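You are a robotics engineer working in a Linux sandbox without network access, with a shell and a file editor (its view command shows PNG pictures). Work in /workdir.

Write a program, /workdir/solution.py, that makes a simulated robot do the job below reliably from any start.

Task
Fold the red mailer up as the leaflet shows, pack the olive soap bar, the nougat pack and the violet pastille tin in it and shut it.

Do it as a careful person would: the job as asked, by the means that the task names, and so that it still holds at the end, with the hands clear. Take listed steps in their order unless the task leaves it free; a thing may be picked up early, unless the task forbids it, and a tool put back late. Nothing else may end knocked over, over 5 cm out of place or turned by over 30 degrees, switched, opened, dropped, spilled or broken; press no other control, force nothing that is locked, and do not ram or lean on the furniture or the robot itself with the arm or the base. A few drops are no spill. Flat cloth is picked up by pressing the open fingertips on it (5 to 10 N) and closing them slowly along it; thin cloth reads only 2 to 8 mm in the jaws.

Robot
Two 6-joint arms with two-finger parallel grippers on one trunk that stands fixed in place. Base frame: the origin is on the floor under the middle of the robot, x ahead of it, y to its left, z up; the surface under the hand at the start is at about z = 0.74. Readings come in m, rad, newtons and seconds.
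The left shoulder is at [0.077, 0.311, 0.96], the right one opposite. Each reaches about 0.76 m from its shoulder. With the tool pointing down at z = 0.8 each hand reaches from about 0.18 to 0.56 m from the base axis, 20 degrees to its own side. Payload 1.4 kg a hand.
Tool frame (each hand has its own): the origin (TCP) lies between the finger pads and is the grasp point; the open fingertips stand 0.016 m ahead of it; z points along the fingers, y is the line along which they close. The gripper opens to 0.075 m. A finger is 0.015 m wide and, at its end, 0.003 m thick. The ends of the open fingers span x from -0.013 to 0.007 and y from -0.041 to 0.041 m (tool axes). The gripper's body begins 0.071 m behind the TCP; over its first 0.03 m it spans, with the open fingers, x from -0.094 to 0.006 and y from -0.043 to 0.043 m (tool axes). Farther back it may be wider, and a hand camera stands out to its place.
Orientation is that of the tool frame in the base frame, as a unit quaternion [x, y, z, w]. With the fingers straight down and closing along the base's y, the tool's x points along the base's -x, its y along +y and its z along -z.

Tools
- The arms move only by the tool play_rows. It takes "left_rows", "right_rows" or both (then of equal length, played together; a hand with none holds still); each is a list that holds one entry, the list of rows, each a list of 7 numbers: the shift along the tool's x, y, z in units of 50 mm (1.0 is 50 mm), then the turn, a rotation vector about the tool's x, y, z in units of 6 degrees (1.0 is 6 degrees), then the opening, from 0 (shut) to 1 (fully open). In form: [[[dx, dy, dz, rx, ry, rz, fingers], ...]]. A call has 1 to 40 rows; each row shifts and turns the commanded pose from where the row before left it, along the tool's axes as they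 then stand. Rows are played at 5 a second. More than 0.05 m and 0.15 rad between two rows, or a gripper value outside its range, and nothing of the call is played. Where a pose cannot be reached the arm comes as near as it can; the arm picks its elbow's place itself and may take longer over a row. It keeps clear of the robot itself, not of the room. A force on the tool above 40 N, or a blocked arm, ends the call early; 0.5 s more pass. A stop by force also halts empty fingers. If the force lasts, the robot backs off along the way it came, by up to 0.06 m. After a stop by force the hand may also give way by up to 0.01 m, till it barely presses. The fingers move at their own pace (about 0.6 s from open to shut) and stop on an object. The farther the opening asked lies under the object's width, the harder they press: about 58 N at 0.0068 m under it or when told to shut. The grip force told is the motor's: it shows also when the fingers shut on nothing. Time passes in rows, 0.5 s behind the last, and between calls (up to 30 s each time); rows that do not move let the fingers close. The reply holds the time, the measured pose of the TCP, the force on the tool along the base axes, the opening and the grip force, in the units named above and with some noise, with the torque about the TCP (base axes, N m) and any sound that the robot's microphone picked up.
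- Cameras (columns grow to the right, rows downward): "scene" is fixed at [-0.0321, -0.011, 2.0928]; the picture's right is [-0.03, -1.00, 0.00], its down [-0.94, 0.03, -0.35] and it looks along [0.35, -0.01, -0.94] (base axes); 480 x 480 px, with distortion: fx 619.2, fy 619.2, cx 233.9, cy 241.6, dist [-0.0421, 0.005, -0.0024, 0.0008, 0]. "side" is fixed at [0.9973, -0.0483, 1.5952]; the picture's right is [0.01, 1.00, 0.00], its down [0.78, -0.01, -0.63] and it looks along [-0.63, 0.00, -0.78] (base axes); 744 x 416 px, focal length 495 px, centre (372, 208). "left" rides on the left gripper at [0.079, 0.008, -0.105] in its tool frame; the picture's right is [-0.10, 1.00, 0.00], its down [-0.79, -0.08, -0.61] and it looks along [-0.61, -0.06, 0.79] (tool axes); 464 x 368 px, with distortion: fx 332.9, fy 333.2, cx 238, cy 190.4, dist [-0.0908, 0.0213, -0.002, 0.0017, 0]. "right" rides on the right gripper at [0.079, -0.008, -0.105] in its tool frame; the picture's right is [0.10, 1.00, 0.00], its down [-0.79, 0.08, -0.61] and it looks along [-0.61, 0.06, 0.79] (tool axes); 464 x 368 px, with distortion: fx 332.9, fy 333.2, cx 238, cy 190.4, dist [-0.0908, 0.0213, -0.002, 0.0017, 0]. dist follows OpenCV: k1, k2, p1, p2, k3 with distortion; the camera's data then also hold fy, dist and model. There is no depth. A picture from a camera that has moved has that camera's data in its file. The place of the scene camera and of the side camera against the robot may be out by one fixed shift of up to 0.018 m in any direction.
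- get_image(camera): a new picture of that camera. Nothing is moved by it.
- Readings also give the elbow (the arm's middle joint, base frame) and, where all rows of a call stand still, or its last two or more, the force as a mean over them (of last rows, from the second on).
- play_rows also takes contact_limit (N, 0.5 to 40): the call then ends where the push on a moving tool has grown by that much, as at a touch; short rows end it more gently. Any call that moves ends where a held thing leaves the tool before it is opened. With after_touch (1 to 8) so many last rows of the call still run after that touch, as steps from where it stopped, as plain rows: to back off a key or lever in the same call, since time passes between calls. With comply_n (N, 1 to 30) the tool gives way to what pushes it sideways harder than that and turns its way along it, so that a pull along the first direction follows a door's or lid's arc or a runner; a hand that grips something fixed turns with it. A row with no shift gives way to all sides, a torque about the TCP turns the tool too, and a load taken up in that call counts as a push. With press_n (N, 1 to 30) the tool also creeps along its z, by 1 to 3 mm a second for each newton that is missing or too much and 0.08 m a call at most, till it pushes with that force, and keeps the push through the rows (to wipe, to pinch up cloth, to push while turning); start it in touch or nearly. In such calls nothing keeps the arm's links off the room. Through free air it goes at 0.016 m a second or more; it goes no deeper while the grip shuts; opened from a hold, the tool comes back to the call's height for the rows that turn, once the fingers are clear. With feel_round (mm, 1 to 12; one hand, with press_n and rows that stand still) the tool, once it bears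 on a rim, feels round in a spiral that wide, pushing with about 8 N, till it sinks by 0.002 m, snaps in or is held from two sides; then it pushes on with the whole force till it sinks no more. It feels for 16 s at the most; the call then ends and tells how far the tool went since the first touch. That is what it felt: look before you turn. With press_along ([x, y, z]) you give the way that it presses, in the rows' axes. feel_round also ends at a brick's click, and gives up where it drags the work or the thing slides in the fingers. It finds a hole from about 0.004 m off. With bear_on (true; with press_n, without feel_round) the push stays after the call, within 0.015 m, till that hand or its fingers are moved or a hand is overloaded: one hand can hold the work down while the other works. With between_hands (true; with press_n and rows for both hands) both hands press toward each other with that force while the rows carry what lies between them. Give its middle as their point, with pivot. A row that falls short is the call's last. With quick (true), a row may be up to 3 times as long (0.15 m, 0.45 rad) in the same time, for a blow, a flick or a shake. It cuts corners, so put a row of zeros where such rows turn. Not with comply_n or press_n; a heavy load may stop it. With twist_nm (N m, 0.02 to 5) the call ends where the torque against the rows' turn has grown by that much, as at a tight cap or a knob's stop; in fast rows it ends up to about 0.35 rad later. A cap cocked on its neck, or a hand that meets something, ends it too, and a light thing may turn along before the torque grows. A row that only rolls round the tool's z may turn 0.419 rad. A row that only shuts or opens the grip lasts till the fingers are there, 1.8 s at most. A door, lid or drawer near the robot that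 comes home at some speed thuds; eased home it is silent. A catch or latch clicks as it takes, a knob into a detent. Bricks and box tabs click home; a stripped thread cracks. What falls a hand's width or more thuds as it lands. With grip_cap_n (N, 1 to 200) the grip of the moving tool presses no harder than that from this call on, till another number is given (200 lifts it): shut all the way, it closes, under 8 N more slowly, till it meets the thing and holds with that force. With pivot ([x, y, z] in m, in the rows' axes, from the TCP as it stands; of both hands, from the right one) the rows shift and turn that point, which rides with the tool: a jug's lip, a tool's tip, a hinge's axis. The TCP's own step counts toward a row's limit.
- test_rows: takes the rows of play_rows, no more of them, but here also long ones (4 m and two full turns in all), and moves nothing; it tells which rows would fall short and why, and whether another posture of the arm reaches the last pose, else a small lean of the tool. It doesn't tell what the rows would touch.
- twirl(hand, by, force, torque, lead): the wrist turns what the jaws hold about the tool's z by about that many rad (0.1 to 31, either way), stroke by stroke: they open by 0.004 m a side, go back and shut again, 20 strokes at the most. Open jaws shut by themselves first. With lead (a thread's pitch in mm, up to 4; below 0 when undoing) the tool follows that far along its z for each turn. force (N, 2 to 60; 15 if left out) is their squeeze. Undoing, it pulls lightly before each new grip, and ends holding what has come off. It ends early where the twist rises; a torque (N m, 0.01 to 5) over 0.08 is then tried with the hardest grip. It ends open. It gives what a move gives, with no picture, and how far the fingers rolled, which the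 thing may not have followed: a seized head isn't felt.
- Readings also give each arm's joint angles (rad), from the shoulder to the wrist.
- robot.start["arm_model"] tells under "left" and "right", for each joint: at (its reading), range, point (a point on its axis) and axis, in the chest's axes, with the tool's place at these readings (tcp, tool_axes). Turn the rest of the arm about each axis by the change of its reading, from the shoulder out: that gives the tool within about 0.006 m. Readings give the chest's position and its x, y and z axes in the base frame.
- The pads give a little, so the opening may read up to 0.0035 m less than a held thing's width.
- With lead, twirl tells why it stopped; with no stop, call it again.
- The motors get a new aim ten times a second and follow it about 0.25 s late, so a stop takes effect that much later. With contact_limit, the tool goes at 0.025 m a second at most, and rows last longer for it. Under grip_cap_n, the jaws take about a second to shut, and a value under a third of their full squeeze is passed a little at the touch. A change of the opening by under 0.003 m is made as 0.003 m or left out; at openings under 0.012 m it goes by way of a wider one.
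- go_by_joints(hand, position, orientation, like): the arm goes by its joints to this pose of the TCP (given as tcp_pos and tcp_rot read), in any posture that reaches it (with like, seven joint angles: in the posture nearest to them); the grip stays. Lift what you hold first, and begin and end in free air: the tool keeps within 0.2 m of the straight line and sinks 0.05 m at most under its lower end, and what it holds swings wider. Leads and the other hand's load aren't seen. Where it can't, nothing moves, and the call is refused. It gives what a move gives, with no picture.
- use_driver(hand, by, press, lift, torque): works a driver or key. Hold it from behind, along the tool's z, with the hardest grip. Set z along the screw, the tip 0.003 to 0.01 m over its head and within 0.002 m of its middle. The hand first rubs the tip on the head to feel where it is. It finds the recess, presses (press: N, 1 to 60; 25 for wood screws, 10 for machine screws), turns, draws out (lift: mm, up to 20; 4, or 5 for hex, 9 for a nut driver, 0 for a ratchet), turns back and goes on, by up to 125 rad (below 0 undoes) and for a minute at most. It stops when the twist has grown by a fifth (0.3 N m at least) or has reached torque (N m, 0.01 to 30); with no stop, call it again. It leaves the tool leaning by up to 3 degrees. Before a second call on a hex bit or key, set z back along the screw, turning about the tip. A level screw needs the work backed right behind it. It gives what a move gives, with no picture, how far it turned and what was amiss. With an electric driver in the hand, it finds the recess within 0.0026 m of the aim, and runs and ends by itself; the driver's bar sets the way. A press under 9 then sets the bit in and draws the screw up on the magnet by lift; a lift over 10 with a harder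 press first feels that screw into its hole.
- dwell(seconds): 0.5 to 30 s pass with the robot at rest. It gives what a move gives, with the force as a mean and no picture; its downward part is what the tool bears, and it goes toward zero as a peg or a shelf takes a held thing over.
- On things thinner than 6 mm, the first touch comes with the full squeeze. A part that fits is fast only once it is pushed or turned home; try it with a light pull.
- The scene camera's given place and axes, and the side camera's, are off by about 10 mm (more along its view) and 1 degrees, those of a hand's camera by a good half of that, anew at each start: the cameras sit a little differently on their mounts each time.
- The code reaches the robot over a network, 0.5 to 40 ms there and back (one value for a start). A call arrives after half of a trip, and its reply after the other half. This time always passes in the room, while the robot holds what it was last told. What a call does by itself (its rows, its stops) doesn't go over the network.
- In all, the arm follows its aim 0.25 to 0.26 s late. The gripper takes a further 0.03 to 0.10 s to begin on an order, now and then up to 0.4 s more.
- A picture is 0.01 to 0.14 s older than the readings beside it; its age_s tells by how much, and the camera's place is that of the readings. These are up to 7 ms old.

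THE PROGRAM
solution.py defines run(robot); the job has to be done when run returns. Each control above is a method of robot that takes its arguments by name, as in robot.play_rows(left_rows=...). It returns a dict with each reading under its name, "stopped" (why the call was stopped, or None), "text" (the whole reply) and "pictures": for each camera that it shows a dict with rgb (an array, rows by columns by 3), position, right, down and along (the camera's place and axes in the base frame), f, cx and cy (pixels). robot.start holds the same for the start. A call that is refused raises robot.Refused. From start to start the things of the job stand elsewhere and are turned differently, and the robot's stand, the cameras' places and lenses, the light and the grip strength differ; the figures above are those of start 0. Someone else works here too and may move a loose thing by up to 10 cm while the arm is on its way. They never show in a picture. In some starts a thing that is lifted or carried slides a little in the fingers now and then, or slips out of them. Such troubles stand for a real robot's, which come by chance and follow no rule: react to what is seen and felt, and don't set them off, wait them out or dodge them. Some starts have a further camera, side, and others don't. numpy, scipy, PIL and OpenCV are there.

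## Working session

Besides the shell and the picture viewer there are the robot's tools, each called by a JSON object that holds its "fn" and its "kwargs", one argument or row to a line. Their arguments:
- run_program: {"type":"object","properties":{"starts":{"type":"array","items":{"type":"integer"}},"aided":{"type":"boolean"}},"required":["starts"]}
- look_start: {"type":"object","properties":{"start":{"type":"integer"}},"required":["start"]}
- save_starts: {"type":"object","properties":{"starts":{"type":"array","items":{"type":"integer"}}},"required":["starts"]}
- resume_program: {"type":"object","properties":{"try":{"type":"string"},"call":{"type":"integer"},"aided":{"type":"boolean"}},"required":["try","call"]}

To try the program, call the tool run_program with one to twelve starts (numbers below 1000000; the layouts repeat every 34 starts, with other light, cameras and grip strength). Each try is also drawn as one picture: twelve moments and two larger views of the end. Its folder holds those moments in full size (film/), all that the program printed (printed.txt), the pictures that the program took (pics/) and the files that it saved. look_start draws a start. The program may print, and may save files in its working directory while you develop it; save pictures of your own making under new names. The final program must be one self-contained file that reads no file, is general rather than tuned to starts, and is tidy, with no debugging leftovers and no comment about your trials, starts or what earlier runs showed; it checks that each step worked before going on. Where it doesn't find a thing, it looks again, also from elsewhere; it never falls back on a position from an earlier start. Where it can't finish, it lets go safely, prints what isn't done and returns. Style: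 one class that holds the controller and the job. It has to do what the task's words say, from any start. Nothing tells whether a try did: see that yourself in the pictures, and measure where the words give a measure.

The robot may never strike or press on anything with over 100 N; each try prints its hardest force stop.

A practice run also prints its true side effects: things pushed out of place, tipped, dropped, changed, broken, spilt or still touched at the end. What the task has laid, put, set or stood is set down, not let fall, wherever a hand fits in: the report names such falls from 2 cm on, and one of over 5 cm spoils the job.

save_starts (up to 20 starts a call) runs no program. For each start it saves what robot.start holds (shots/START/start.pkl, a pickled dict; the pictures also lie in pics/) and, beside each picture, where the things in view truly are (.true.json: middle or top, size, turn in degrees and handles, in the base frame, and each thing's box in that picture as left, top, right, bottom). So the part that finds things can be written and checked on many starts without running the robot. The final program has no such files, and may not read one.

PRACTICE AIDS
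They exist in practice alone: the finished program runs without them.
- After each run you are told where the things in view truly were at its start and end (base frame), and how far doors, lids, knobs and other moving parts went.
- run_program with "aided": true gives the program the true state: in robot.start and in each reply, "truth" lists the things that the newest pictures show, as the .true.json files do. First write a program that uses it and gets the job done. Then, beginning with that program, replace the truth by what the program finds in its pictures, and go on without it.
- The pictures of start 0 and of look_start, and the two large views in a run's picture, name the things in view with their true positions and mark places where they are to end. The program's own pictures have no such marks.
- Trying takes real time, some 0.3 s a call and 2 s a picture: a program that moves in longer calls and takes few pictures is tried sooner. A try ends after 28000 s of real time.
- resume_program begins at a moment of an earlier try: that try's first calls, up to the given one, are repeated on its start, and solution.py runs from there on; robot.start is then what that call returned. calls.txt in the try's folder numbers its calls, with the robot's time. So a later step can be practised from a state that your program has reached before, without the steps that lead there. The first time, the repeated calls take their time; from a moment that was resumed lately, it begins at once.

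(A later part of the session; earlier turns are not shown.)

```bash
cd /workdir; cat src/45_goods.py
```

```text
    # ------------------------------------------------------------------ handling the goods

    def room_at(self, hand, tip, axes, space):
        """How easily (rad) a hand takes a pose; below zero if it can't, or if its body would touch something."""
        joints, room = self.motor_joints(hand, tip, axes)
        if room < 0:
            return room
        points = np.vstack([self.finger_points(0.9)[::7], self.body_points()]) @ axes.T + tip
        links = self.forward(hand, joints + self.offset[hand])[2][2:]
        clear = min(space(points[points[:, 2] > TABLE + 0.022]).min() - 0.007, space(links).min() - 0.05,
                    points[:, 2].min() - TABLE)
        return min(room, joints[2] - 0.55) if clear > 0 else -1.0

    def gaze(self, hand, point, distance, yaws):
        """Brings a hand's camera so far from a point, and takes a picture; None if it can't get there."""
        space, choices = self.free_space(), []
        for yaw, pitch in itertools.product(yaws, (-20, -10, 0, 20)):
            axes = self.lean(yaw, pitch)
            tip = point - axes @ (distance * np.array([-0.56, 0, 0.83]) + self.mount[hand][0])
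            choices.append((min(self.room_at(hand, tip, axes, space), 10 * (space(tip) - 0.02), 0.3) - 0.001 * pitch, tip, axes))
        room, tip, axes = max(choices, key=lambda choice: choice[0])
        if room < 0.05:
            return None
        self.travel(hand, (tip, axes, 1.0))
        return self.look(hand)

    def find(self, name, views=None):
        """Finds one of the goods with the fixed cameras, else with the hands' cameras from place after place."""
        self.goods.pop(name, None)
        pose = self.spot(name, views or [self.look(camera) for camera in self.fixed])
        for (hand, s), (x, y) in itertools.product(SIDE.items(), [(0.2, 0.1), (0.38, 0.1), (0.25, 0.3)]):
            if pose is None:
                point = np.array([self.near + x, (self.left if s > 0 else self.right) - s * y, TABLE])
                self.park(OTHER[hand])
                view = self.gaze(hand, point, 0.33, s * np.array([-90, -60, -30, 0, 30]))
                pose = view and self.spot(name, [view])
        if pose is None:
            raise Hindered(f'the {name} is nowhere to be seen')
        self.goods[name] = pose

    def grasp_pose(self, place, yaw, pitch):
        """The pose of the jaws round a thing that lies on the table."""
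        axes = self.lean(yaw, pitch)
        return np.array([*place[:2], TABLE + 0.004 + 0.01 * np.sin(np.radians(pitch))]) + 0.003 * axes[:, 0] * [1, 1, 0], axes

    def best_grasp(self, name, pose, pitches, hands, space):
        """The hand, yaw and pitch by which one of the goods at a pose is taken most easily; None if it can't be."""
        width, length, _ = GOODS[name]
        others = np.vstack([self.outline(other, at) for other, at in self.goods.items() if other != name] + [FREE])
        yaws = [(yaw, 0) for yaw in range(-180, 180, 15)] if width == length else [
            (pose[2] + way + skew, abs(skew)) for way in (0, 180) for skew in (0, -12, 12)]
        best = (0.04, None)
        for hand, pitch, (yaw, skew) in itertools.product(hands, pitches, yaws):
            tip, axes = self.grasp_pose(pose, yaw, pitch)
            fingers = tip + np.outer([-1, 1], axes[:, 1]) * (width / 2 + 0.015)
            room = min(self.room_at(hand, tip, axes, space), 0.35,
                       20 * (np.linalg.norm(fingers[:, None] - others, axis=-1).min() - 0.008))
            if room > best[0]:
                room = min(room, self.room_at(hand, tip - 0.06 * axes[:, 2], axes, space))
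                score = room * (1 - skew / 20) - 0.0002 * abs(wrap(yaw + 20 * SIDE[hand])) - 0.001 * abs(pitch - pitches[0])
                best = max(best, (score, (hand, yaw, pitch)), key=lambda choice: choice[0])
        return best[1]

    def elbow_room(self, name, points):
        """How far points keep from the ends of the bare strip and, with room for a finger, from mailer and other goods."""
        things = [self.outline(other, at) for other, at in self.goods.items() if other != name]
        things = [np.linspace(outline, outline.mean(axis=0), 3).reshape(-1, 3) for outline in things]
        gaps = [KDTree(np.vstack(part)[:, :2]).query(points[..., :2])[0] - more
                for part, more in ((things + [FREE], 0.02), (self.card_points(), 0.006))]
        return np.vstack([gaps, self.room_on_table(points)]).min(axis=0)

    def free_place(self, name, grasps, space, now, later):
        """One of the grasps, and a pose in which it can lay one of the goods out of the way of the steps that come now.

        Better still if the pose is out of the way of the later steps too, and if it can be packed from there."""
        places = np.array(list(itertools.product(np.arange(self.near, 0.7, 0.01), np.arange(self.right, self.left, 0.01))))
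        places = places[self.elbow_room(name, places) > GOODS[name][0] / 2 + 0.006]
        poses = np.array([(*place, heading) for place in places for heading in range(-80, 81, 20)])
        outlines = np.array([self.outline(name, (0, 0, heading))[::3] for heading in range(-80, 81, 20)])
        outlines = (outlines + np.c_[places, np.zeros(len(places))][:, None, None]).reshape(-1, 8, 3)
        gap = self.elbow_room(name, outlines).min(axis=1) - 0.004
        if now:
            gap = np.minimum(gap, self.clear_of_work(outlines, now).min(axis=1) - 0.008)
        poses, outlines, gap = poses[gap > 0], outlines[gap > 0], gap[gap > 0]
        cost = -6 * np.minimum(gap, 0.025)
        if later and len(poses):
            cost += 0.3 * (self.clear_of_work(outlines, later).min(axis=1) < 0.012)
        best = (np.inf, None)
        for hand, yaw, pitch in grasps:
            costs = (cost + np.linalg.norm(poses[:, :2] - [0.45, 0.25 * SIDE[hand]], axis=1)
                     + np.linalg.norm(poses[:, :2] - self.goods[name][:2], axis=1) / 2
                     + 0.0005 * np.abs(poses[:, 2] + 20 * SIDE[hand]))
            for index in np.argsort(costs)[:1500]:
                pose = poses[index]
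                if costs[index] < best[0] and self.room_at(hand, *self.grasp_pose(pose, pose[2], pitch), space) > 0.15:
                    handy = self.room_at(hand, *self.grasp_pose(pose, pose[2], PACKING[name][3]), space) > 0.15
                    best = min(best, (costs[index] + 0.15 * (not handy), ((hand, yaw, pitch), pose)), key=lambda choice: choice[0])
        if best[1] is None:
            raise Hindered(f'there is no free place for the {name}')
        return best[1]

    def pull_nearer(self, name):
        """Draws one of the goods that can't be taken where it lies toward the robot, by one end, so that it trails."""
        pose, space = self.goods[name], self.free_space(name)
        hand = 'left' if pose[1] > self.box[1] else 'right'
        outward = np.degrees(np.arctan2(pose[1] - 0.3 * SIDE[hand], pose[0] - 0.06))
        choices = []
        for off, way, roll in itertools.product(range(-60, 61, 15), (-1, 1), (30, 42, 54)):
            pull, lengthwise = -0.1 * turn('z', outward + off)[:, 0], turn('z', pose[2])[:, 0]
            tip = [*pose[:2], TABLE + THICK] + lengthwise * np.sign(lengthwise @ pull) * (GOODS[name][1] / 2 - 0.016)
            axes = self.lean(outward + 90 * way, 0, -roll * way)
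            gap = self.elbow_room(name, np.linspace(tip + pull / 3, tip + pull, 4)).min()
            room = min(self.room_at(hand, at, axes, space) for at in (tip, tip + 0.03 * UP, tip + pull))
            choices.append((min(room, 0.3) + 8 * min(gap, 0.03) - abs(off) / 1000 - roll / 2000 - (room < 0), tip, axes, pull))
        score, tip, axes, pull = max(choices, key=lambda choice: choice[0])
        if score < 0:
            raise Hindered(f'the {name} is out of reach')
        self.travel(hand, (tip + 0.015 * UP, axes, 0.0), -0.015 * UP)
        self.settle(hand, 0.003)
        self.move(hand, (tip,), (None, None, None, -3.5 * UP), (tip + pull, None, None, 15 * pull - 3.5 * UP), step=0.008)
        self.shift(hand, 0.04 * UP)
        self.park(hand)
        self.find(name)

    def pick(self, name, hand, yaw, pitch):
        """Takes one of the goods, after a last look at it from close by."""
        width, length, _ = GOODS[name]
        was = self.goods[name]
        tip, axes = self.grasp_pose(was, yaw, pitch)
        self.travel(hand, (tip + axes @ [0.012, 0, -0.06], axes, 1.0))
        pose = self.spot(name, [self.look(hand)], was)
        turned = 0 if pose is None or width == length else wrap(pose[2] - was[2], 180)
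        if pose is None or np.linalg.norm(pose[:2] - was[:2]) > 0.025 or abs(turned) > 20:
            raise Hindered(f'the {name} is no longer where it was')
        self.goods[name] = pose
        tip, axes = self.grasp_pose(pose, yaw + turned, pitch)
        self.move(hand, (tip - 0.03 * axes[:, 2], axes, min(1.0, (width + 0.026) / JAW)))
        self.settle(hand)
        self.move(hand, (tip,), step=0.01)
        self.grip(hand, 0.0, grip_cap_n=PACKING[name][5])
        if abs(self.width(hand) - width) > 0.007:
            raise Hindered(f'the {name} is not in the jaws')
        self.load = (hand, (self.outline(name, self.goods.pop(name), 0.0) - tip) @ axes)
        self.shift(hand, 0.035 * UP)

    def set_down(self, name, hand, tip, axes, down):
        """Carries one of the goods to a pose, coming in along down, sets it down there and lets go."""
        width = GOODS[name][0]
        self.travel(hand, (tip - down, axes, 0.0), -0.01 * UP)
        self.settle(hand)
        if self.width(hand) < width - 0.008:
            raise Hindered(f'the {name} has slipped out')
        self.move(hand, (tip - 0.01 * down / -down[2],), step=0.012)
        self.load = None
        self.move(hand, (tip, None, None, -2 * UP), step=0.005)
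        self.move(hand, (None, None, (width + 0.007) / JAW, FREE), (None,))
        self.move(hand, (tip - 1.2 * down,), step=0.012, grip_cap_n=200)

    def move_aside(self, name, now=(), later=()):
        """Lays one of the goods where it is out of the way of these steps and easy to take."""
        self.find(name)
        space = self.free_space(name)
        grasps = [self.best_grasp(name, self.goods[name], [pitch], SIDE, space) for pitch in (15, 30, 42, 0)]
        if not any(grasps):
            return self.pull_nearer(name)
        (hand, yaw, pitch), pose = self.free_place(name, filter(None, grasps), space, now, later)
        self.pick(name, hand, yaw, pitch)
        self.set_down(name, hand, *self.grasp_pose(pose, pose[2], pitch), -0.035 * UP)
        self.goods[name] = pose
        self.park(hand)
        self.find(name)

    def pack(self, name):
        """Sets one of the goods down in its place in the box, and sees that it lies there."""
        a, b, heading, pitch, tilt, _ = PACKING[name]
        self.slide('left', self.station('packing'))
        self.find(name)
        grasp = self.best_grasp(name, self.goods[name], [pitch], SIDE, self.free_space(name))
        if grasp is None:
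            return self.move_aside(name)
        hand = grasp[0]
        self.pick(name, *grasp)
        self.track()
        tilted = turn('z', self.box[2]) @ (turn('y', -tilt) if heading else turn('x', tilt * np.sign(b)))
        axes = tilted @ self.lean(-SIDE[hand] * heading, pitch)
        height = 0.006 + CARD + 0.01 * np.sin(np.radians(pitch)) + GOODS[name][0] / 2 * np.sin(np.radians(tilt))
        self.set_down(name, hand, self.at(a, b, height) + 0.003 * axes[:, 0] * [1, 1, 0], axes,
                      -0.085 * (UP + tilted[:, 2] * [0.6, 0.6, 0]))
        view = self.gaze(hand, self.at(a, b, 0.02), 0.25, self.box[2] - SIDE[hand] * np.array([0, 20, 45, 70]))
        self.park(hand)
        views = [self.look(camera) for camera in self.fixed]
        self.fit_mailer(views, ())
        pose = self.spot(name, views + [view] * bool(view), self.at(a, b, 0), THICK + CARD)
        if pose is None or (np.abs((pose[:2] - self.box[:2]) @ turn('z', self.box[2])[:2, :2]) > [0.045, 0.075]).any():
            raise Hindered(f'the {name} is not in the box')
        self.packed[name] = pose
```

```bash
cd /workdir; cat src/50_steps.py src/60_job.py
```

```text
    # ------------------------------------------------------------------ the walls

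    def raise_front(self):
        """Tilts the floor up against the pinned back wall, which starts the back crease, then pinches the front wall,
        lays the floor down again by it and bends it well over, since card springs back."""
        edge = (-0.1172, 0.03)
        self.pin('right', 0.097, 0.0, self.aim(90, 22, 40))
        under = self.get_under('left', 'floor', edge, 90)
        keys = [under, (22, 0.006, 2, 0.45, 0, 38, 42), (45, 0.018, 0, 0.45, 0, 38, 45), (92, 0.02, 0, 0.45, 0, 38, 28)]
        self.play({'left': self.stroke('floor', edge, 90, *keys, lift=1.5),
                   'right': self.line('right', [(None, None, None, -16 * UP)])})
        self.catch_up('left', self.crease('floor', 92)[0][:, 2])
        self.wait(7)
        self.play({'left': self.stroke('floor', edge, 90, keys[-1], (64, 0.02, 0, 0.3, 0, 38, 26))})
        self.grip('left', 0.0)
        if self.width('left') < 0.001:
            raise Hindered('the front edge slid off the finger')
        self.fold.update(floor=64, back=64)
        self.shift('right', 0.02 * UP - 0.07 * self.goal['right'][1][:, 2])
        self.park('right')
        self.fold['back'] = 53
        here, (x, y, heading) = self.box, self.station('overbend')
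        self.play({'left': self.carry('left', 'front', (*here, 5, 59, 0), (*here, 0, 70, 3), (*here, 0, 90, 2),
                                      (x, y, heading, 0, 90, 1), (x, y, heading, 0, 100, 3), (x, y, heading, 0, 147, 4))})
        self.wait(8)
        self.play({'left': self.carry('left', 'front', (x, y, heading, 0, 86, 1), (x, y, -75, 0, 86, 1))})
        self.fold['back'] = 42
        self.let_go('left')
        self.park('left')
        self.track('front', 'back')

    def raise_back(self):
        """Pins the left side panel, and pushes the lid from behind till the back wall is bent well over."""
        self.slide('right', self.station('back'))
        self.pin('left', 0.0, 0.196, self.aim(0, 15), 0.55)
        start = min(self.fold['back'] - 7, 80)
        keys = [(start, 0.208, -0.16, 10, 0, 62), (start, 0.208, -0.085, 10, 0, 62), (90, 0.208, -0.06, 10, 0, 58),
                (120, 0.18, -0.05, 10, 0, 48), (151, 0.135, -0.04, 10, 0, 35)]
        self.travel('right', self.shove('back', keys[0])[0])
        self.settle('right', 0.003)
        self.play({'right': self.shove('back', *keys)})
        self.catch_up('right', self.crease('back', 151)[0][:, 2])
        self.wait(9)
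        self.play({'right': self.shove('back', keys[4], keys[3], (86, 0.208, -0.07, 10, 0, 54),
                                       (80, 0.208, -0.19, 10, 0, 54))})
        self.fold['back'] = 85
        self.park('right')
        self.shift('left', 0.08 * UP)
        self.park('left')
        self.track('back')

    def fold_in(self, side, part):
        """Pushes an ear or a wing round from outside and well into the box, and keeps it there a while."""
        s, panel = SIDE[side], f'{side} {part}'
        a, first, end, yaws, force = {'back ear': (0.074, -35, 146, (16, 36), 0), 'front ear': (-0.074, -35, 140, (12, 17), 0),
                                      'wing': (0.175, -25, 156, (16, 38), 6)}[part]
        reach = 0.124 if part == 'wing' else 0.127
        keys = [(angle, a, s * b, s * yaw, 0, -62 * s) for angle, b, yaw in
                [(first, reach + 0.005, 0), (33, 0.13, 0), (90, reach, yaws[0]), (end, reach, yaws[1])]]
        path, across = self.shove(panel, *keys[:2]), self.crease(panel, 10)[0][:, 2]
        self.travel(side, path[0], 0.05 * path[0][1][:, 2])
        self.settle(side, 0.002)
        pushes = np.interp(np.arange(len(path)), [4, len(path) - 1], [0, force])
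        self.play({side: [(*pose, push * across) for pose, push in zip(path, pushes)]})
        for more in (3, 6):
            if force and (self.goal[side][0] - self.pose(side)[0]) @ across > 0:
                self.move(side, (None, None, None, (force + more) * across))
        path = self.shove(panel, *keys[1:])
        self.play({side: [(*pose, force / 3 * self.crease(panel, angle)[0][:, 2])
                          for pose, angle in zip(path, np.linspace(33, end, len(path)))]})
        if not force:
            self.catch_up(side, self.crease(panel, end)[0][:, 2], 5)
        self.wait(8)
        if force:
            self.play({side: self.shove(panel, keys[3], (80, *keys[2][1:]))})
        self.fold[panel] = 85
        self.shift(side, -0.09 * self.goal[side][1][:, 2])

    def fold_ears(self, side):
        self.hold(OTHER[side], self.station(f'{side} ears'), -0.02, 25, 8)
        for part in ('back ear', 'front ear'):
            if self.fold[f'{side} {part}'] < 65:
                self.fold_in(side, part)
        self.let_go(OTHER[side])
        self.park(OTHER[side])
        self.inspect(side, f'{side} back ear', f'{side} front ear')

    def lift_side(self, side):
        """Gets under a flat side panel and lifts it upright once, so that it stays raised."""
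        panel, edge = f'{side} outer', (0.008, SIDE[side] * 0.2238)
        under = self.get_under(side, panel, edge, 0)
        upright = (92, 0.018, 0, 0.45, 0, 33, 15)
        self.play({side: self.stroke(panel, edge, 0, under, (25, 0.006, 2, 0.45, 0, 35, 40),
                                     (50, 0.016, 0, 0.45, 0, 34, 38), upright, lift=1.5)})
        self.wait(4)
        self.play({side: self.stroke(panel, edge, 0, upright, (50, 0.016, 0, 0.45, 0, 33, 40),
                                     (50, -0.02, 0, 0.45, 0, 33, 40))})
        self.fold[panel] = 49
        self.track(panel)
        if self.fold[panel] < 25:
            raise Hindered(f'the {side} side panel slid off the finger')

    def nudge_back(self, side):
        """Sets the back wall quite upright, so that its ear doesn't stand in the way of the side wall's top."""
        s = SIDE[side]
        keys = [(angle, 0.185, 0.11 * s, -10 * s, 0, -62 * s) for angle in (self.fold['back'] - 9, 96, 74)]
        path = self.shove('back', *keys)
        self.travel(side, path[0], 0.04 * path[0][1][:, 2])
        self.play({side: path})
        self.fold['back'] = 85
        self.shift(side, -0.06 * path[0][1][:, 2])

    def clasp(self, side, lean, depth, gap=None):
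        """The pose of shut jaws round a rolled side wall, leaning into the box, with the tips so far below its top."""
        s, tilt = SIDE[side], np.radians(lean)
        axes = self.aim(0, 33, s * lean)
        gap = gap or 0.0097 * np.cos(tilt) + depth * np.sin(tilt)
        return self.at(0.01, s * (0.0948 + depth * np.sin(tilt)), 0.0645 - depth) - gap / 2 * s * axes[:, 1], axes, 0.0, FREE

    def roll_side(self, side):
        """Stands a side panel up, rolls its inner half over the ears and works its tabs into the floor's slots."""
        s, panel = SIDE[side], f'{side} outer'
        self.hold(OTHER[side], self.station(f'{side} wall'))
        if self.fold[panel] < 25:
            self.lift_side(side)
        if self.fold['back'] < 84:
            self.nudge_back(side)
        path = self.shove(panel, (self.fold[panel] - 14, 0, 0.2 * s, 0, 33, -52 * s), (60, 0, 0.197 * s, 0, 33, -42 * s),
                          (90, 0, 0.197 * s, 0, 33, -20 * s))
        self.travel(side, path[0], 0.04 * path[0][1][:, 2])
        clicks = self.clicks
        self.play({side: path + self.roll_over(
            side, (0, 0.034, 0, 20, 2), (30, 0.034, 0.5, 20, 3.5), (60, 0.034, 0.76, 18, 3), (90, 0.036, 0.7, 10, 3),
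            (120, 0.042, 0.68, -4, 3), (150, 0.05, 0.58, -14, 2))})
        self.fold.update({panel: 90, f'{side} top': 90, f'{side} inner': 90})
        self.move(side, (*self.clasp(side, 14, 0.034, 0.04)[:2], 0.58), step=0.008)
        self.seat_tabs(side)
        self.let_go(OTHER[side])
        self.park(OTHER[side])
        self.press_top(side, 0.0885)
        self.park(side)
        self.latched[side] = self.clicks > clicks
        self.track(panel, f'{side} top', f'{side} inner')

    def seat_tabs(self, side):
        """Squeezes the rolled wall, rights the jaws so that the tabs come over their slots, and lets them drop in."""
        self.play({side: [self.clasp(side, 14, 0.036, 0.03)] * 3}, grip_cap_n=45)
        self.move(side, self.clasp(side, 14, 0.038), self.clasp(side, 0, 0.038), self.clasp(side, 3, 0.038), step=0.003)
        self.grip(side, (self.width(side) + 0.004) / JAW)
        self.grip(side, 0.0)
        self.move(side, self.clasp(side, 14, 0.038), step=0.003)
        self.grip(side, (self.width(side) + 0.004) / JAW)
        self.grip(side, 0.6, grip_cap_n=200)
        self.let_go(side, 0.8)

    def press_top(self, side, b):
        self.move(side, (self.at(0, SIDE[side] * b, 0.082), self.aim(0, 33), 0.0))
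        self.track(hand=side)
        self.move(side, (self.at(0, SIDE[side] * b, 0.076),))
        self.settle(side)
        self.move(side, (self.at(0, SIDE[side] * b, 0.069),), (None, None, None, -16 * UP), (None,), step=0.005)
        self.shift(side, 0.05 * UP)

    # ------------------------------------------------------------------ the lid

    def fold_wing(self, side):
        self.hold(OTHER[side], self.station(f'{side} wing'))
        self.fold_in(side, 'wing')
        self.let_go(OTHER[side])
        self.park(OTHER[side], side)
        self.track(f'{side} wing', 'lid')

    def on_flap(self, hand, *keys):
        """Poses in which the pad of the upper finger bears on the tuck flap from outside.

        Each key gives: the flap's angle, how far the lid gives way, the tool's angle from upright, the tips'
        distance from the crease, the gap of the jaws, and the pushes down and toward the back."""
        s, back, path = SIDE[hand], turn('z', self.box[2])[:, 0], []
        for flap, lid, lean, reach, gap, down, push in self.between(keys, [5, 5, 5, 0.008, 0.008, 2, 2]):
            frame, origin = self.frames(fold={**self.fold, 'flap': flap, 'lid': self.fold['lid'] + lid})['flap']
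            axes = self.aim(-90 * s, 36, s * lean)
            clear = (0.058 - reach) * np.sin(np.radians(max(lean - flap - lid, 0)))
            path.append((origin + frame @ [0.2216 + reach, 0.015 * s, -0.002] + s * (clear - gap / 2) * axes[:, 1],
                         axes, gap / JAW, push * back - down * UP))
        return path

    def fold_flap(self, hand):
        """Pinches the tuck flap and breaks its crease, then presses its end down till it is bent well over."""
        self.slide(OTHER[hand], self.station('lid'))
        start = self.fold['flap']
        if start < 30:
            path = []
            for flap, back, down in self.between([(start, 0, 0), (start, 0, 7), (start + 20, 2.5, 7), (50, 1.5, 6),
                                                  (78, 0.5, 4), (42, 0, 0)], [5, 1, 3.5]):
                frame, origin = self.crease('flap', flap)
                path.append((origin + frame @ [0.2336, 0.015 * SIDE[hand], 0],
                             frame @ turn('y', 90) @ self.lean(-90 * SIDE[hand], 36), 0.0,
                             back * turn('z', self.box[2])[:, 0] - down * UP))
            self.travel(hand, (*path[0][:2], 0.5), 0.07 * path[0][1][:, 2])
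            self.settle(hand, 0.002)
            self.grip(hand, 0.0)
            if self.width(hand) < 0.001:
                raise Hindered('the tuck flap is not in the jaws')
            self.play({hand: path[:-8]})
            self.wait(3)
            self.play({hand: path[-8:] + self.on_flap(hand, *[(36, 0, 42, 0.012, 0.014, 0, 0)] * 3,
                                                      (36, 0, 42, 0.052, 0.014, 0, 0))})
            start = 42
        else:
            pose = self.on_flap(hand, (start - 8, 0, min(start, 70), 0.052, 0.025, 0, 0))[0]
            self.travel(hand, pose, 0.03 * pose[1][:, 2])
            self.settle(hand, 0.002)
        keys = [(start - 6, 0, min(start, 70), 0.052, 0.014, 0, 0), (start - 2, 1, min(start + 20, 76), 0.052, 0.02, 1.5, 0.5),
                (max(start, 66), 3, 76, 0.053, 0.02, 4, 0.5), (90, 5, 72, 0.052, 0.02, 4, 0.5),
                (110, 3, 68, 0.048, 0.02, 3.5, 1), (132, 1, 66, 0.046, 0.02, 3, 1.5)]
        self.play({hand: self.on_flap(hand, *keys)})
        self.wait(8)
        self.play({hand: self.on_flap(hand, keys[-1], (100, 1, 66, 0.046, 0.02, 0, 0), (64, 0, 66, 0.048, 0.02, 0, 0),
                                      (64, 0, 66, 0.085, 0.02, 0, 0))})
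        self.fold['flap'] = 78
        self.park(hand)
        self.track('flap', 'lid')

    def astride(self, hand, *keys):
        """Poses in which the jaws stand astride the corner between lid and tuck flap.

        Each key gives: the angles of lid and flap, the tool's angle from upright, the front finger's distance from the
        flap's crease, and the pushes toward the lid's crease and round it."""
        s, path = SIDE[hand], []
        for lid, flap, lean, reach, down, push in self.between(keys, [4, 5, 5, 0.005, 2, 2]):
            frames = self.frames(fold={**self.fold, 'lid': lid, 'flap': flap})
            axes, (frame, origin) = self.aim(-90 * s, 36, s * lean), frames['lid']
            front = frames['flap'][1] + frames['flap'][0] @ [0.2216 + reach, 0.012 * s, -0.002]
            gap = ((front - origin) @ frame[:, 2] + 0.002) / -(s * axes[:, 1] @ frame[:, 2])
            gap = min(gap + 0.0006 * max(115 - flap, 0), 0.056)
            path.append((front + gap / 2 * s * axes[:, 1], axes, gap / JAW, frame @ [-down, 0, push]))
        return path

    def shut_lid(self, hand):
        """Keeps the tuck flap bent between the jaws while they lower the lid, lets it go inside and presses the lid home."""
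        s, lid = SIDE[hand], self.fold['lid']
        keys = [(lid + 2, self.fold['flap'], 2, 0.046, 0, 0), (lid + 5, 95, 2, 0.046, 2.5, 0), (lid + 3, 112, 2, 0.042, 2.5, 0),
                (lid + 2, 124, 2, 0.036, 2.5, 0), (lid + 6, 124, 2, 0.036, 3, 2.5), (max(lid + 10, 20), 123, 5, 0.036, 2.5, 3.5),
                (40, 122, 15, 0.035, 2, 3.5), (56, 121, 27, 0.034, 2, 3.5), (70, 120, 35, 0.032, 1.5, 3.5)]
        tip, axes, opening, _ = self.astride(hand, keys[0])[0]
        self.travel(hand, (tip + 0.012 * UP, axes, opening), -0.01 * UP)
        self.settle(hand, 0.002)
        self.play({hand: self.line(hand, [(tip,)], 0.008) + self.astride(hand, *keys)})
        self.catch_up(hand, self.crease('lid', 70)[0][:, 2], 7)
        path, push = [], np.linalg.norm(self.goal[hand][3])
        for lid, gap, lean, push in self.between([(70, 0.037, 35, push), (74, 0.045, 14, push), (78, 0.065, 5, push),
                                                  (90, 0.07, 0, 9)], [4, 0.008, 5, 2]):
            axes, (frame, origin) = self.aim(-90 * s, 36, s * lean), self.crease('lid', lid)
            path.append((origin + frame @ [0.1896, 0.012 * s, -CARD / 2] - gap / 2 * s * axes[:, 1], axes, gap / JAW,
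                         push * frame[:, 2]))
        self.play({hand: path})
        self.wait(10)
        self.fold.update(lid=90, flap=90)
        self.shift(hand, 0.06 * UP)
        self.park(hand)
        self.wait(5)
        self.track('lid', 'flap')

    def slide(self, hand, to):
        """Brings the mailer to a pose by its front wall, unless it is about there."""
        if np.linalg.norm(to[:2] - self.box[:2]) > 0.012 or abs(wrap(to[2] - self.box[2])) > 5:
            self.pinch(hand, SIDE[hand] * 0.045, 10)
            self.play({hand: self.carry(hand, 'front', (*to, 0, self.fold['front'], 1))})
            self.let_go(hand)
            self.park(hand)
            self.track()

    # ------------------------------------------------------------------ the job

    def place_blank(self):
        """Drags the flat blank one leg of the way to its station."""
        way = self.way_of_blank()
        self.drag(*[box for box in way[3::3] if abs(box[2] - self.box[2]) < 65])
        self.park(*SIDE)
        self.track()

    def blank_is_placed(self):
        miss = self.station('blank') - self.box
        return np.linalg.norm(miss[:2]) < 0.018 and abs(wrap(miss[2])) < 8

    def next_step(self):
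        """The first step that is not done, as far as is seen: what it is, the stations it needs, and how it is done."""
        fold = self.fold
        if not self.calibrated:
            return 'finding the blank', (), self.calibrate
        if fold['front'] < 60:
            stations = ('blank', 'overbend', 'back')
            if not self.blank_is_placed():
                return 'turning the blank', stations, self.place_blank
            return 'raising the front wall', stations, self.raise_front
        if fold['back'] < 68:
            return 'raising the back wall', ('back',), self.raise_back
        for side in SIDE:
            if fold[f'{side} outer'] < 25 and min(fold[f'{side} front ear'], fold[f'{side} back ear']) < 60:
                return f'folding the {side} ears', (f'{side} ears',), lambda: self.fold_ears(side)
        for side in ('right', 'left'):
            if not self.latched[side]:
                return f'locking the {side} wall', (f'{side} wall',), lambda: self.roll_side(side)
        for name in GOODS:
            if name not in self.packed:
                return f'packing the {name}', (), lambda: self.pack(name)
        if fold['lid'] < 35:
            for side in SIDE:
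                if fold[f'{side} wing'] < 65:
                    return f'folding the {side} wing', (), lambda: self.fold_wing(side)
            if fold['flap'] < 58:
                return 'folding the tuck flap', (), lambda: self.fold_flap('left')
        if fold['back'] + fold['lid'] < 172:
            return 'shutting the lid', (), lambda: self.shut_lid('left')
        return None

    def make_room(self, stations):
        """The step that gets one of the goods out of the way of the work at these stations, if any is in it."""
        order = list(STATIONS)
        later = order[order.index(stations[0]):order.index('packing')]
        for name in GOODS:
            if name not in self.goods:
                return f'finding the {name}', lambda: self.find(name)
        for name, pose in self.goods.items():
            if self.clear_of_work(self.outline(name, pose), stations).min() < 0.002:
                return f'moving the {name} aside', lambda: self.move_aside(name, stations, later)
        return None

    def withdraw(self):
        """Lets go of everything, low down if it is one of the goods, and takes both hands out of the way."""
        self.sent = {hand: self.read_pose(hand) for hand in SIDE}
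        self.goal = {hand: (*self.pose(hand), self.goal[hand][2], FREE) for hand in SIDE}
        self.trim = dict.fromkeys(SIDE, FREE)
        load, self.load = self.load, None
        for hand in SIDE:
            tip, axes, _, _ = self.goal[hand]
            opening = min(self.width(hand) / JAW + 0.25, 1.0)
            ways = [[(None, None, opening), (None,), (None,)], [(tip - 0.05 * axes[:, 2],), (tip - 0.05 * axes[:, 2] + 0.06 * UP,)]]
            if load and load[0] == hand and self.width(hand) > 0.02:
                tip = np.r_[tip[:2], TABLE + 0.012]
                ways = [[(tip,)], ways[0], [(tip + 0.1 * UP,)]]
            for way in ways if self.free_space()(tip) < 0.07 else []:
                with contextlib.suppress(Hindered, self.robot.Refused):
                    self.move(hand, *way, grip_cap_n=200 if way is ways[-1] else 10)
        for hand in SIDE:
            with contextlib.suppress(Hindered, self.robot.Refused):
                self.park(hand)

    def recover(self):
        """After a mishap: gets clear, and looks at everything anew."""
        self.withdraw()
        if self.calibrated:
            self.fold['floor'] = 0.0
            self.track(*[panel for panel in PANELS if panel != 'floor'])
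            self.goods = {}

    def do(self):
        """Takes step after step, each till it is seen to be done, and gives up on one that fails time and again."""
        attempts = collections.Counter()
        while step := self.next_step():
            what, stations, action = step
            what, action = stations and self.make_room(stations) or (what, action)
            attempts[what] += 1
            if attempts[what] > 8:
                self.withdraw()
                print(f'Not done: {what}, and all that comes after it.')
                return
            try:
                action()
            except (Hindered, self.robot.Refused) as trouble:
                print(f'While {what}: {trouble}')
                self.recover()
        self.park(*SIDE)
        print('The mailer is folded, packed and shut.')


def run(robot):
    MailerJob(robot).do()
```

```bash
cd /workdir; cat dev/harness.py dev/full.py dev/mk.py dev/lg; cat dev/reach.py
```

```text
# ======================= dev harness =======================
import pickle, time, os, traceback, builtins
def f3(a): return '['+' '.join('%.4g'%(round(float(x),4)) for x in np.ravel(a))+']'
ABBR={'front wall':'front','back wall':'back','tuck flap':'flap','lid':'lid','olive soap bar':'soap bar','violet pastille tin':'pastille tin'}
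for _s in SIDE:
    for _a,_b in (('front ear','front ear'),('back ear','back ear'),('outer wall','outer'),('wall top','top'),('inner wall','inner'),('lid wing','wing')): ABBR[_s+' '+_a]=_s+' '+_b
SHORT={n:(''.join(w[0] for w in n.split()).upper() if ' ' in n else n) for n in PANELS}
class Abort(Exception): pass
class Counting:
    def __init__(s,robot,job,n0): s.r=robot; s.n=n0; s.start=robot.start; s.job=job
    def __getattr__(s,k):
        f=getattr(s.r,k)
        if k=='Refused': return f
        def g(**kw):
            s.n+=1; return f(**kw)
        return g
class Dev(MailerJob):
    until=None; max_mishaps=3; spy=()
    def __init__(self,robot,state=None):
        global print
        self.logf=open('log.txt','w'); self.T={}; self.age={}; self.states={}; self.views=[]; self.fits=[]; self.shown={}; self.nstep=0; self.mishaps=0
        super().__init__(Counting(robot,self,0))
        if state: self.__dict__.update(state['d']); self.robot.n=state['n']; self.mishaps=0; self.nstep-=1
        self.take(robot.start); print=lambda *a:(builtins.print(*a),self.log('!!',*[str(x)[:170] for x in a]))
    def log(self,*a):
        self.logf.write('#%d '%self.robot.n+' '.join(f3(x) if isinstance(x,(np.ndarray,list)) else '%.4g'%x if isinstance(x,float) else str(x) for x in a)+'\n'); self.logf.flush()
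    def take(self,r):
        open('texts.txt','a').write('#%d %s\n%s\n'%(self.robot.n,[k for k in r if not k.startswith(('left','right'))],r.get('text','')[:1500]))
        super().take(r)
        if r.get('pictures'):
            for t in r.get('truth') or []:
                n=t['name'].replace('red mailer ',''); n=ABBR.get(n,n); self.T[n]=t; self.age[n]=self.robot.n
        if r.get('heard'): self.log('~ SOUND',r['heard'])
        if r.get('stopped') or 'out of reach' in r.get('text',''): self.log('~ STOP',(r.get('stopped') or '')[:110],re.findall(r'(\w+) hand out of reach.*?\((row.*?)\)',r['text']).__str__())
        if 'left_tcp_pos' in r and hasattr(self,'goal'):
            for h in SIDE:
                open('trace.txt','a').write('#%d %s at %s err %s F %s cmdF %s w %.1f\n'%(self.robot.n,h[0],f3(np.round(self.local(self.pose(h)[0])*1000)),f3(np.round(turn('z',-self.box[2])@(self.pose(h)[0]-self._goal(h)[0])*1000)),f3(np.round(turn('z',-self.box[2])@self.force(h))),f3(np.round(turn('z',-self.box[2])@self._goal(h)[3])),self.width(h)*1000)) if self.pose(h)[0][2]<.96 or abs(self.pose(h)[0][1])<.4 else 0
        return r
    def _goal(self,h): return getattr(self,'_ends',{}).get(h,self.goal[h])
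    def play(self,paths,*a,**k):
        self._ends={h:(*p[-1],FREE)[:4] for h,p in paths.items()}
        try: super().play(paths,*a,**k)
        finally: self._ends={}
    def command(self,hand,tip,axes,force):
        j,m=self.motor_joints(hand,tip,axes)
        if m<0 and self.robot.n!=getattr(self,'_un',0): self._un=self.robot.n; self.log('~ UNREACH',hand,tip,m,j)
        return super().command(hand,tip,axes,force)
    def look(self,name):
        v=super().look(name); v['n']=self.robot.n
        self.views.append(dict(n=self.robot.n,name=name,pic={k:v[k] for k in v if k not in('light','red_green','red','ground','colour','hidden')},T=dict(self.T),age=dict(self.age))); return v
    def true_box(self):
        m=self.T['red mailer']; return np.array([*m['centre'][:2],wrap(m['yaw']+90)])
    def fit_mailer(self,views,doubtful,*a,**k):
        before=(self.box.copy(),dict(self.fold)); r=super().fit_mailer(views,doubtful,*a,**k); n0=min(v['n'] for v in views)
        self.fits.append(dict(views=[v['n'] for v in views],doubtful=doubtful,before=before,after=(self.box.copy(),dict(self.fold)),T=dict(self.T),age=dict(self.age)))
        out=[]
        if 'red mailer' in self.T:
            e=self.box-self.true_box(); d=self.box-before[0]; m=self.T['red mailer']
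            out.append('e(%.0f %.0f %.0f)'%(e[0]*1e3,e[1]*1e3,wrap(e[2]))*int(max(abs(e[0]+.002),abs(e[1]))>.0025 or abs(wrap(e[2]))>1.5)+' tilt%g'%m['tilt']*int(m['tilt']>1))
            for k in PANELS:
                t=self.T.get(k,{}).get('now'); fresh=self.age.get(k,0)>=n0
                if t is None or k=='floor': continue
                if fresh and (abs(t-self.shown.get(k,0))>3.5 or abs(t-self.fold[k])>9): out.append('%s=%.0f'%(SHORT[k],t)+('/%.0f'%self.fold[k])*int(abs(t-self.fold[k])>3.5)); self.shown[k]=t
                elif not fresh and k in doubtful and len(doubtful)<6: out.append('%s=?/%.0f'%(SHORT[k],self.fold[k]))
        else: d=self.box-before[0]; out+=['%s/%.0f'%(SHORT[k],self.fold[k]) for k in doubtful if abs(self.fold[k])>5]
        self.log('= B(%.0f %.0f %.0f)'%(self.box[0]*1e3,self.box[1]*1e3,wrap(self.box[2])),'d(%.0f %.0f %.0f)'%(d[0]*1e3,d[1]*1e3,wrap(d[2]))*int(max(abs(d[:2]))>.005 or abs(wrap(d[2]))>3),*filter(None,out)); return r
    def spot(self,name,views,*a,**k):
        p=super().spot(name,views,*a,**k); t=self.T.get(name)
        if p is None: self.log('o',name[:4],'unseen',''.join(v['name'][0] for v in views))
        elif t:
            e=(p[:2]-t['centre'][:2])*1e3; ey=wrap(p[2]-t['yaw']-90,180)*('tin' not in name); inbox=np.abs(self.local(np.array(t['centre']))[:2]).max()<.09
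            if max(abs(e))>(9 if len(views)>1 else 4) or abs(ey)>8 or inbox: self.log('o',name[:4],''.join(v['name'][0] for v in views),'e(%.0f %.0f %.0f)'%(*e,ey),*(['in',np.round(self.local(np.array(t['centre']))*1e3),'%.0f'%wrap(t['yaw']+90-self.box[2],180),'t%g'%t['tilt']]*int(inbox)))
        return p
    def mark(self,tag):
        self.states[tag]=pickle.loads(pickle.dumps(dict(n=self.robot.n,d={k:v for k,v in self.__dict__.items() if k not in('robot','logf','states','views','fits','reading','rim','until','max_mishaps','spy')})))
        pickle.dump(self.states,open('states.pkl','wb'))
    def next_step(self):
        s=super().next_step(); self.nstep+=1; self.mark(str(self.nstep)); self.save()
        what=s and (s[1] and (self.make_room(s[1]) or s) or s)[0]; self.log('>',self.nstep,(what or 'END').replace('the ',''))
        if self.until and what and re.search(self.until,what): raise Abort('until')
        return s
    def recover(self):
        self.mishaps+=1
        for c in self.fixed: self.look(c)
        if self.mishaps>self.max_mishaps: raise Abort('mishaps')
        super().recover()
    def save(self): pickle.dump(self.views,open('views.pkl','wb')); pickle.dump(self.fits,open('fits.pkl','wb'))
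    def local(self,p): return turn('z',-self.box[2])@(p-self.at(0,0,0))
    def st(self,tag,h):
        p,R=self.pose(h); self.log(tag,h[0],'at',np.round(self.local(p)*1000,1),'err',np.round(turn('z',-self.box[2])@(p-self.goal[h][0])*1000,1),'F',np.round(turn('z',-self.box[2])@self.force(h),0),'w',self.width(h)*1000)
    def see(self,tag='',*cams):
        n=self.robot.n
        for c in cams or ('side',): self.look(c)
        m=self.T.get('red mailer')
        if m: self.log('  see',tag,'M',np.round(self.local(np.array(m['centre']))*1e3),'%.0f'%wrap(m['yaw']+90-self.box[2]),'t%g'%m['tilt'],*['%s=%.0f'%(SHORT[k],t['now']) for k,t in self.T.items() if k in SHORT and self.age[k]>n and abs(t['now']-self.shown.get(k,0))>2 and self.shown.update({k:t['now']}) is None])
def run(robot):
    J=Dev(robot,STATE); t0=time.time()
    try: experiment(J)
    except Abort as e: J.log('ABORT',e)
    except Exception: J.log(traceback.format_exc()[-700:])
    J.log('clock',J.reading.get('clock'),'real %.0f cpu %.0f'%(time.time()-t0,time.process_time())); J.save()
def experiment(J):
    J.until=UNTIL; J.do()
#!/usr/bin/env python3
# mk.py EXP[:UNTIL] [RUN TAG]  -> solution.py = src + harness + dev/EXP.py, with the state marked TAG in RUN embedded
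import sys,glob,pickle,base64,os
os.chdir('/workdir')
src=''.join(open(f).read() for f in sorted(glob.glob('src/*.py')))
if sys.argv[1]!='final':
    st='None'; exp,_,until=sys.argv[1].partition(':')
    if len(sys.argv)>2:
        run=sorted(glob.glob('runs/*'+sys.argv[2]))[-1]; s=pickle.load(open(run+'/states.pkl','rb'))[sys.argv[3]]
        st='pickle.loads(__import__("base64").b64decode(%r))'%base64.b64encode(pickle.dumps(s)); print('resume',os.path.basename(run),'call',s['n'])
    src=src[:src.index('def run(robot)')]+open('dev/harness.py').read()+'STATE='+st+'\nUNTIL=%r\n'%(until or None)+open('dev/'+exp+'.py').read()
open('solution.py','w').write(src); compile(src,'solution.py','exec')
#!/usr/bin/env python3
# lg [RUN] [start] [fromstep]: compact logs, one line per step
import sys,glob,re,os
os.chdir('/workdir'); a=sys.argv[1:]; run=a[0] if a and a[0]!='.' else sorted(os.listdir('runs'))[-1][:3]
for d in sorted(glob.glob(f'runs/{run}_*')):
    if len(a)>1 and a[1]!='.' and d.split('start')[-1] not in a[1].split(','): continue
    t=open(d+'/log.txt').read(); t=re.sub(r'\n#\d+ (?![>!])',' | ',t); t=re.sub(r'(?<![\d])0\.','.',t); t=re.sub(' +',' ',t).replace('> ','')
    L=t.strip().split('\n')
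    if len(a)>2: L=L[next((i for i,l in enumerate(L) if re.search(a[2],l)),len(L)-1):]
    print('==',d[5:]); print('\n'.join(l for l in L if not re.fullmatch(r'#\d+ \d+ finding [a-z ]+',l)))
# records each step's poses once, then maps joint room / platform / arm clearance over box poses
exec(open('/workdir/dev/data.py').read())
class Rec(MailerJob):
    def __init__(s,box,fold):
        super().__init__(Stub(6)); s.box=np.array(box,float); s.fold.update(fold); s.rec=[]; s.latched={}
        s.goal={h:(np.array([.25,.44*SIDE[h],.97]),TOOL_DOWN,1.,FREE) for h in SIDE}; s.on={h:False for h in SIDE}
    def pose(s,h): return s.goal[h][:2] if hasattr(s,'goal') else s.read_pose(h)
    def width(s,h): return max(s.goal[h][2]*JAW,.0025) if hasattr(s,'goal') else JAW
    def route(s,h,end): return []
    def park(s,*hs):
        for h in hs: s.on[h]=False
    def play(s,paths,**o):
        n=max(map(len,paths.values()))
        for i in range(n):
            for h,p in paths.items(): s.goal[h]=(*p[min(i,len(p)-1)],FREE)[:4]; s.on[h]=True
            if i%4==0 or i==n-1: s.rec.append({h:s.goal[h] for h in SIDE if s.on[h]})
    def wait(s,t): pass
    def settle(s,*a,**k): pass
    def track(s,*a,**k): pass
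    def inspect(s,*a,**k): pass
    def station(s,n): return s.box.copy()
def study(f,fold,boxes,nominal):
    J=Rec(nominal,fold); f(J); out=[]; shell=np.vstack([J.finger_points(.5)[::13],J.body_points()[::2]])
    for b in boxes:
        Rz=turn('z',b[2]-nominal[2]); worst=(9,''); cache={}
        for r in J.rec:
            B={}
            for h,g in r.items():
                if id(g) not in cache:
                    tip=Rz@(g[0]-[*nominal[:2],0])+[*b[:2],0]; R=Rz@g[1]; q,room=J.motor_joints(h,tip,R); qc=q
                    if np.any(g[3]):
                        t0=J.forward(h,q)[0]; qc=q+((J.forward(h,q+1e-5*np.eye(6))[0]-t0)@(Rz@g[3]))/1e-5*(1/JOINT_STIFFNESS+JOINT_GIVE)
                    lim=np.minimum(qc-JOINT_LOW,JOINT_HIGH-qc); room=min(room,lim.min()); worst=min(worst,(room,h[0]+(str(lim.argmin()+1) if lim.min()<=room+.03 else 'f')))
                    p,A,ch=J.forward(h,q); P=shell@A.T+p; d=lambda P:np.linalg.norm(np.maximum(np.abs(P-[0,0,.845])-[.16,.43,.027],0),axis=-1).min()
                    worst=min(worst,((min(d(P),d(ch[2:])-.05)-.008)*5,h[0]+'P')); cache[id(g)]=J.bulk(h,qc)
                B[h]=cache[id(g)]
            if len(B)==2: worst=min(worst,(((np.linalg.norm(B['left'][0][:,None]-B['right'][0],axis=-1)-B['left'][1][:,None]-B['right'][1]).min()-.005)*5,'AA'))
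        out.append(worst)
    return out
def table(name,f,fold,Hs,xs=(.34,.37,.40,.43,.46),ys=(.08,.04,0,-.04,-.08,-.12)):
    print(name,'  y=',ys)
    for x in xs:
        line='%.2f'%x
        for H in Hs: line+=' |H%d '%H+' '.join('%3.0f%s'%(min(v*100,99),n if v<.05 else '  ') for v,n in study(f,fold,[(x,y,H) for y in ys],(.4,0,Hs[0])))
        print(line)
W={'front':86,'back':82}; E4={f'{s} {e} ear':85 for s in SIDE for e in ('front','back')}; S={f'{s} {e}':90 for s in SIDE for e in ('outer','top','inner')}; WG={'left wing':88,'right wing':88}
if __name__=='__main__':
    table('back',lambda J:J.raise_back(),{'front':86,'back':42},(-20,-35,-50))
    table('left ears',lambda J:J.fold_ears('left'),W,(-12,0,12))
    table('left wall',lambda J:J.roll_side('left'),{**W,**E4,'back':89},(-12,0,12))
    table('right wall',lambda J:J.roll_side('right'),{**W,**E4,'back':75},(-12,0,12))
    table('left wing',lambda J:J.fold_wing('left'),{**W,**E4,**S,'back':90},(-12,0,12))
    table('flap',lambda J:(J.fold_flap('left'),J.shut_lid('left')),{**W,**E4,**S,**WG,'back':90},(-12,0,12))
```

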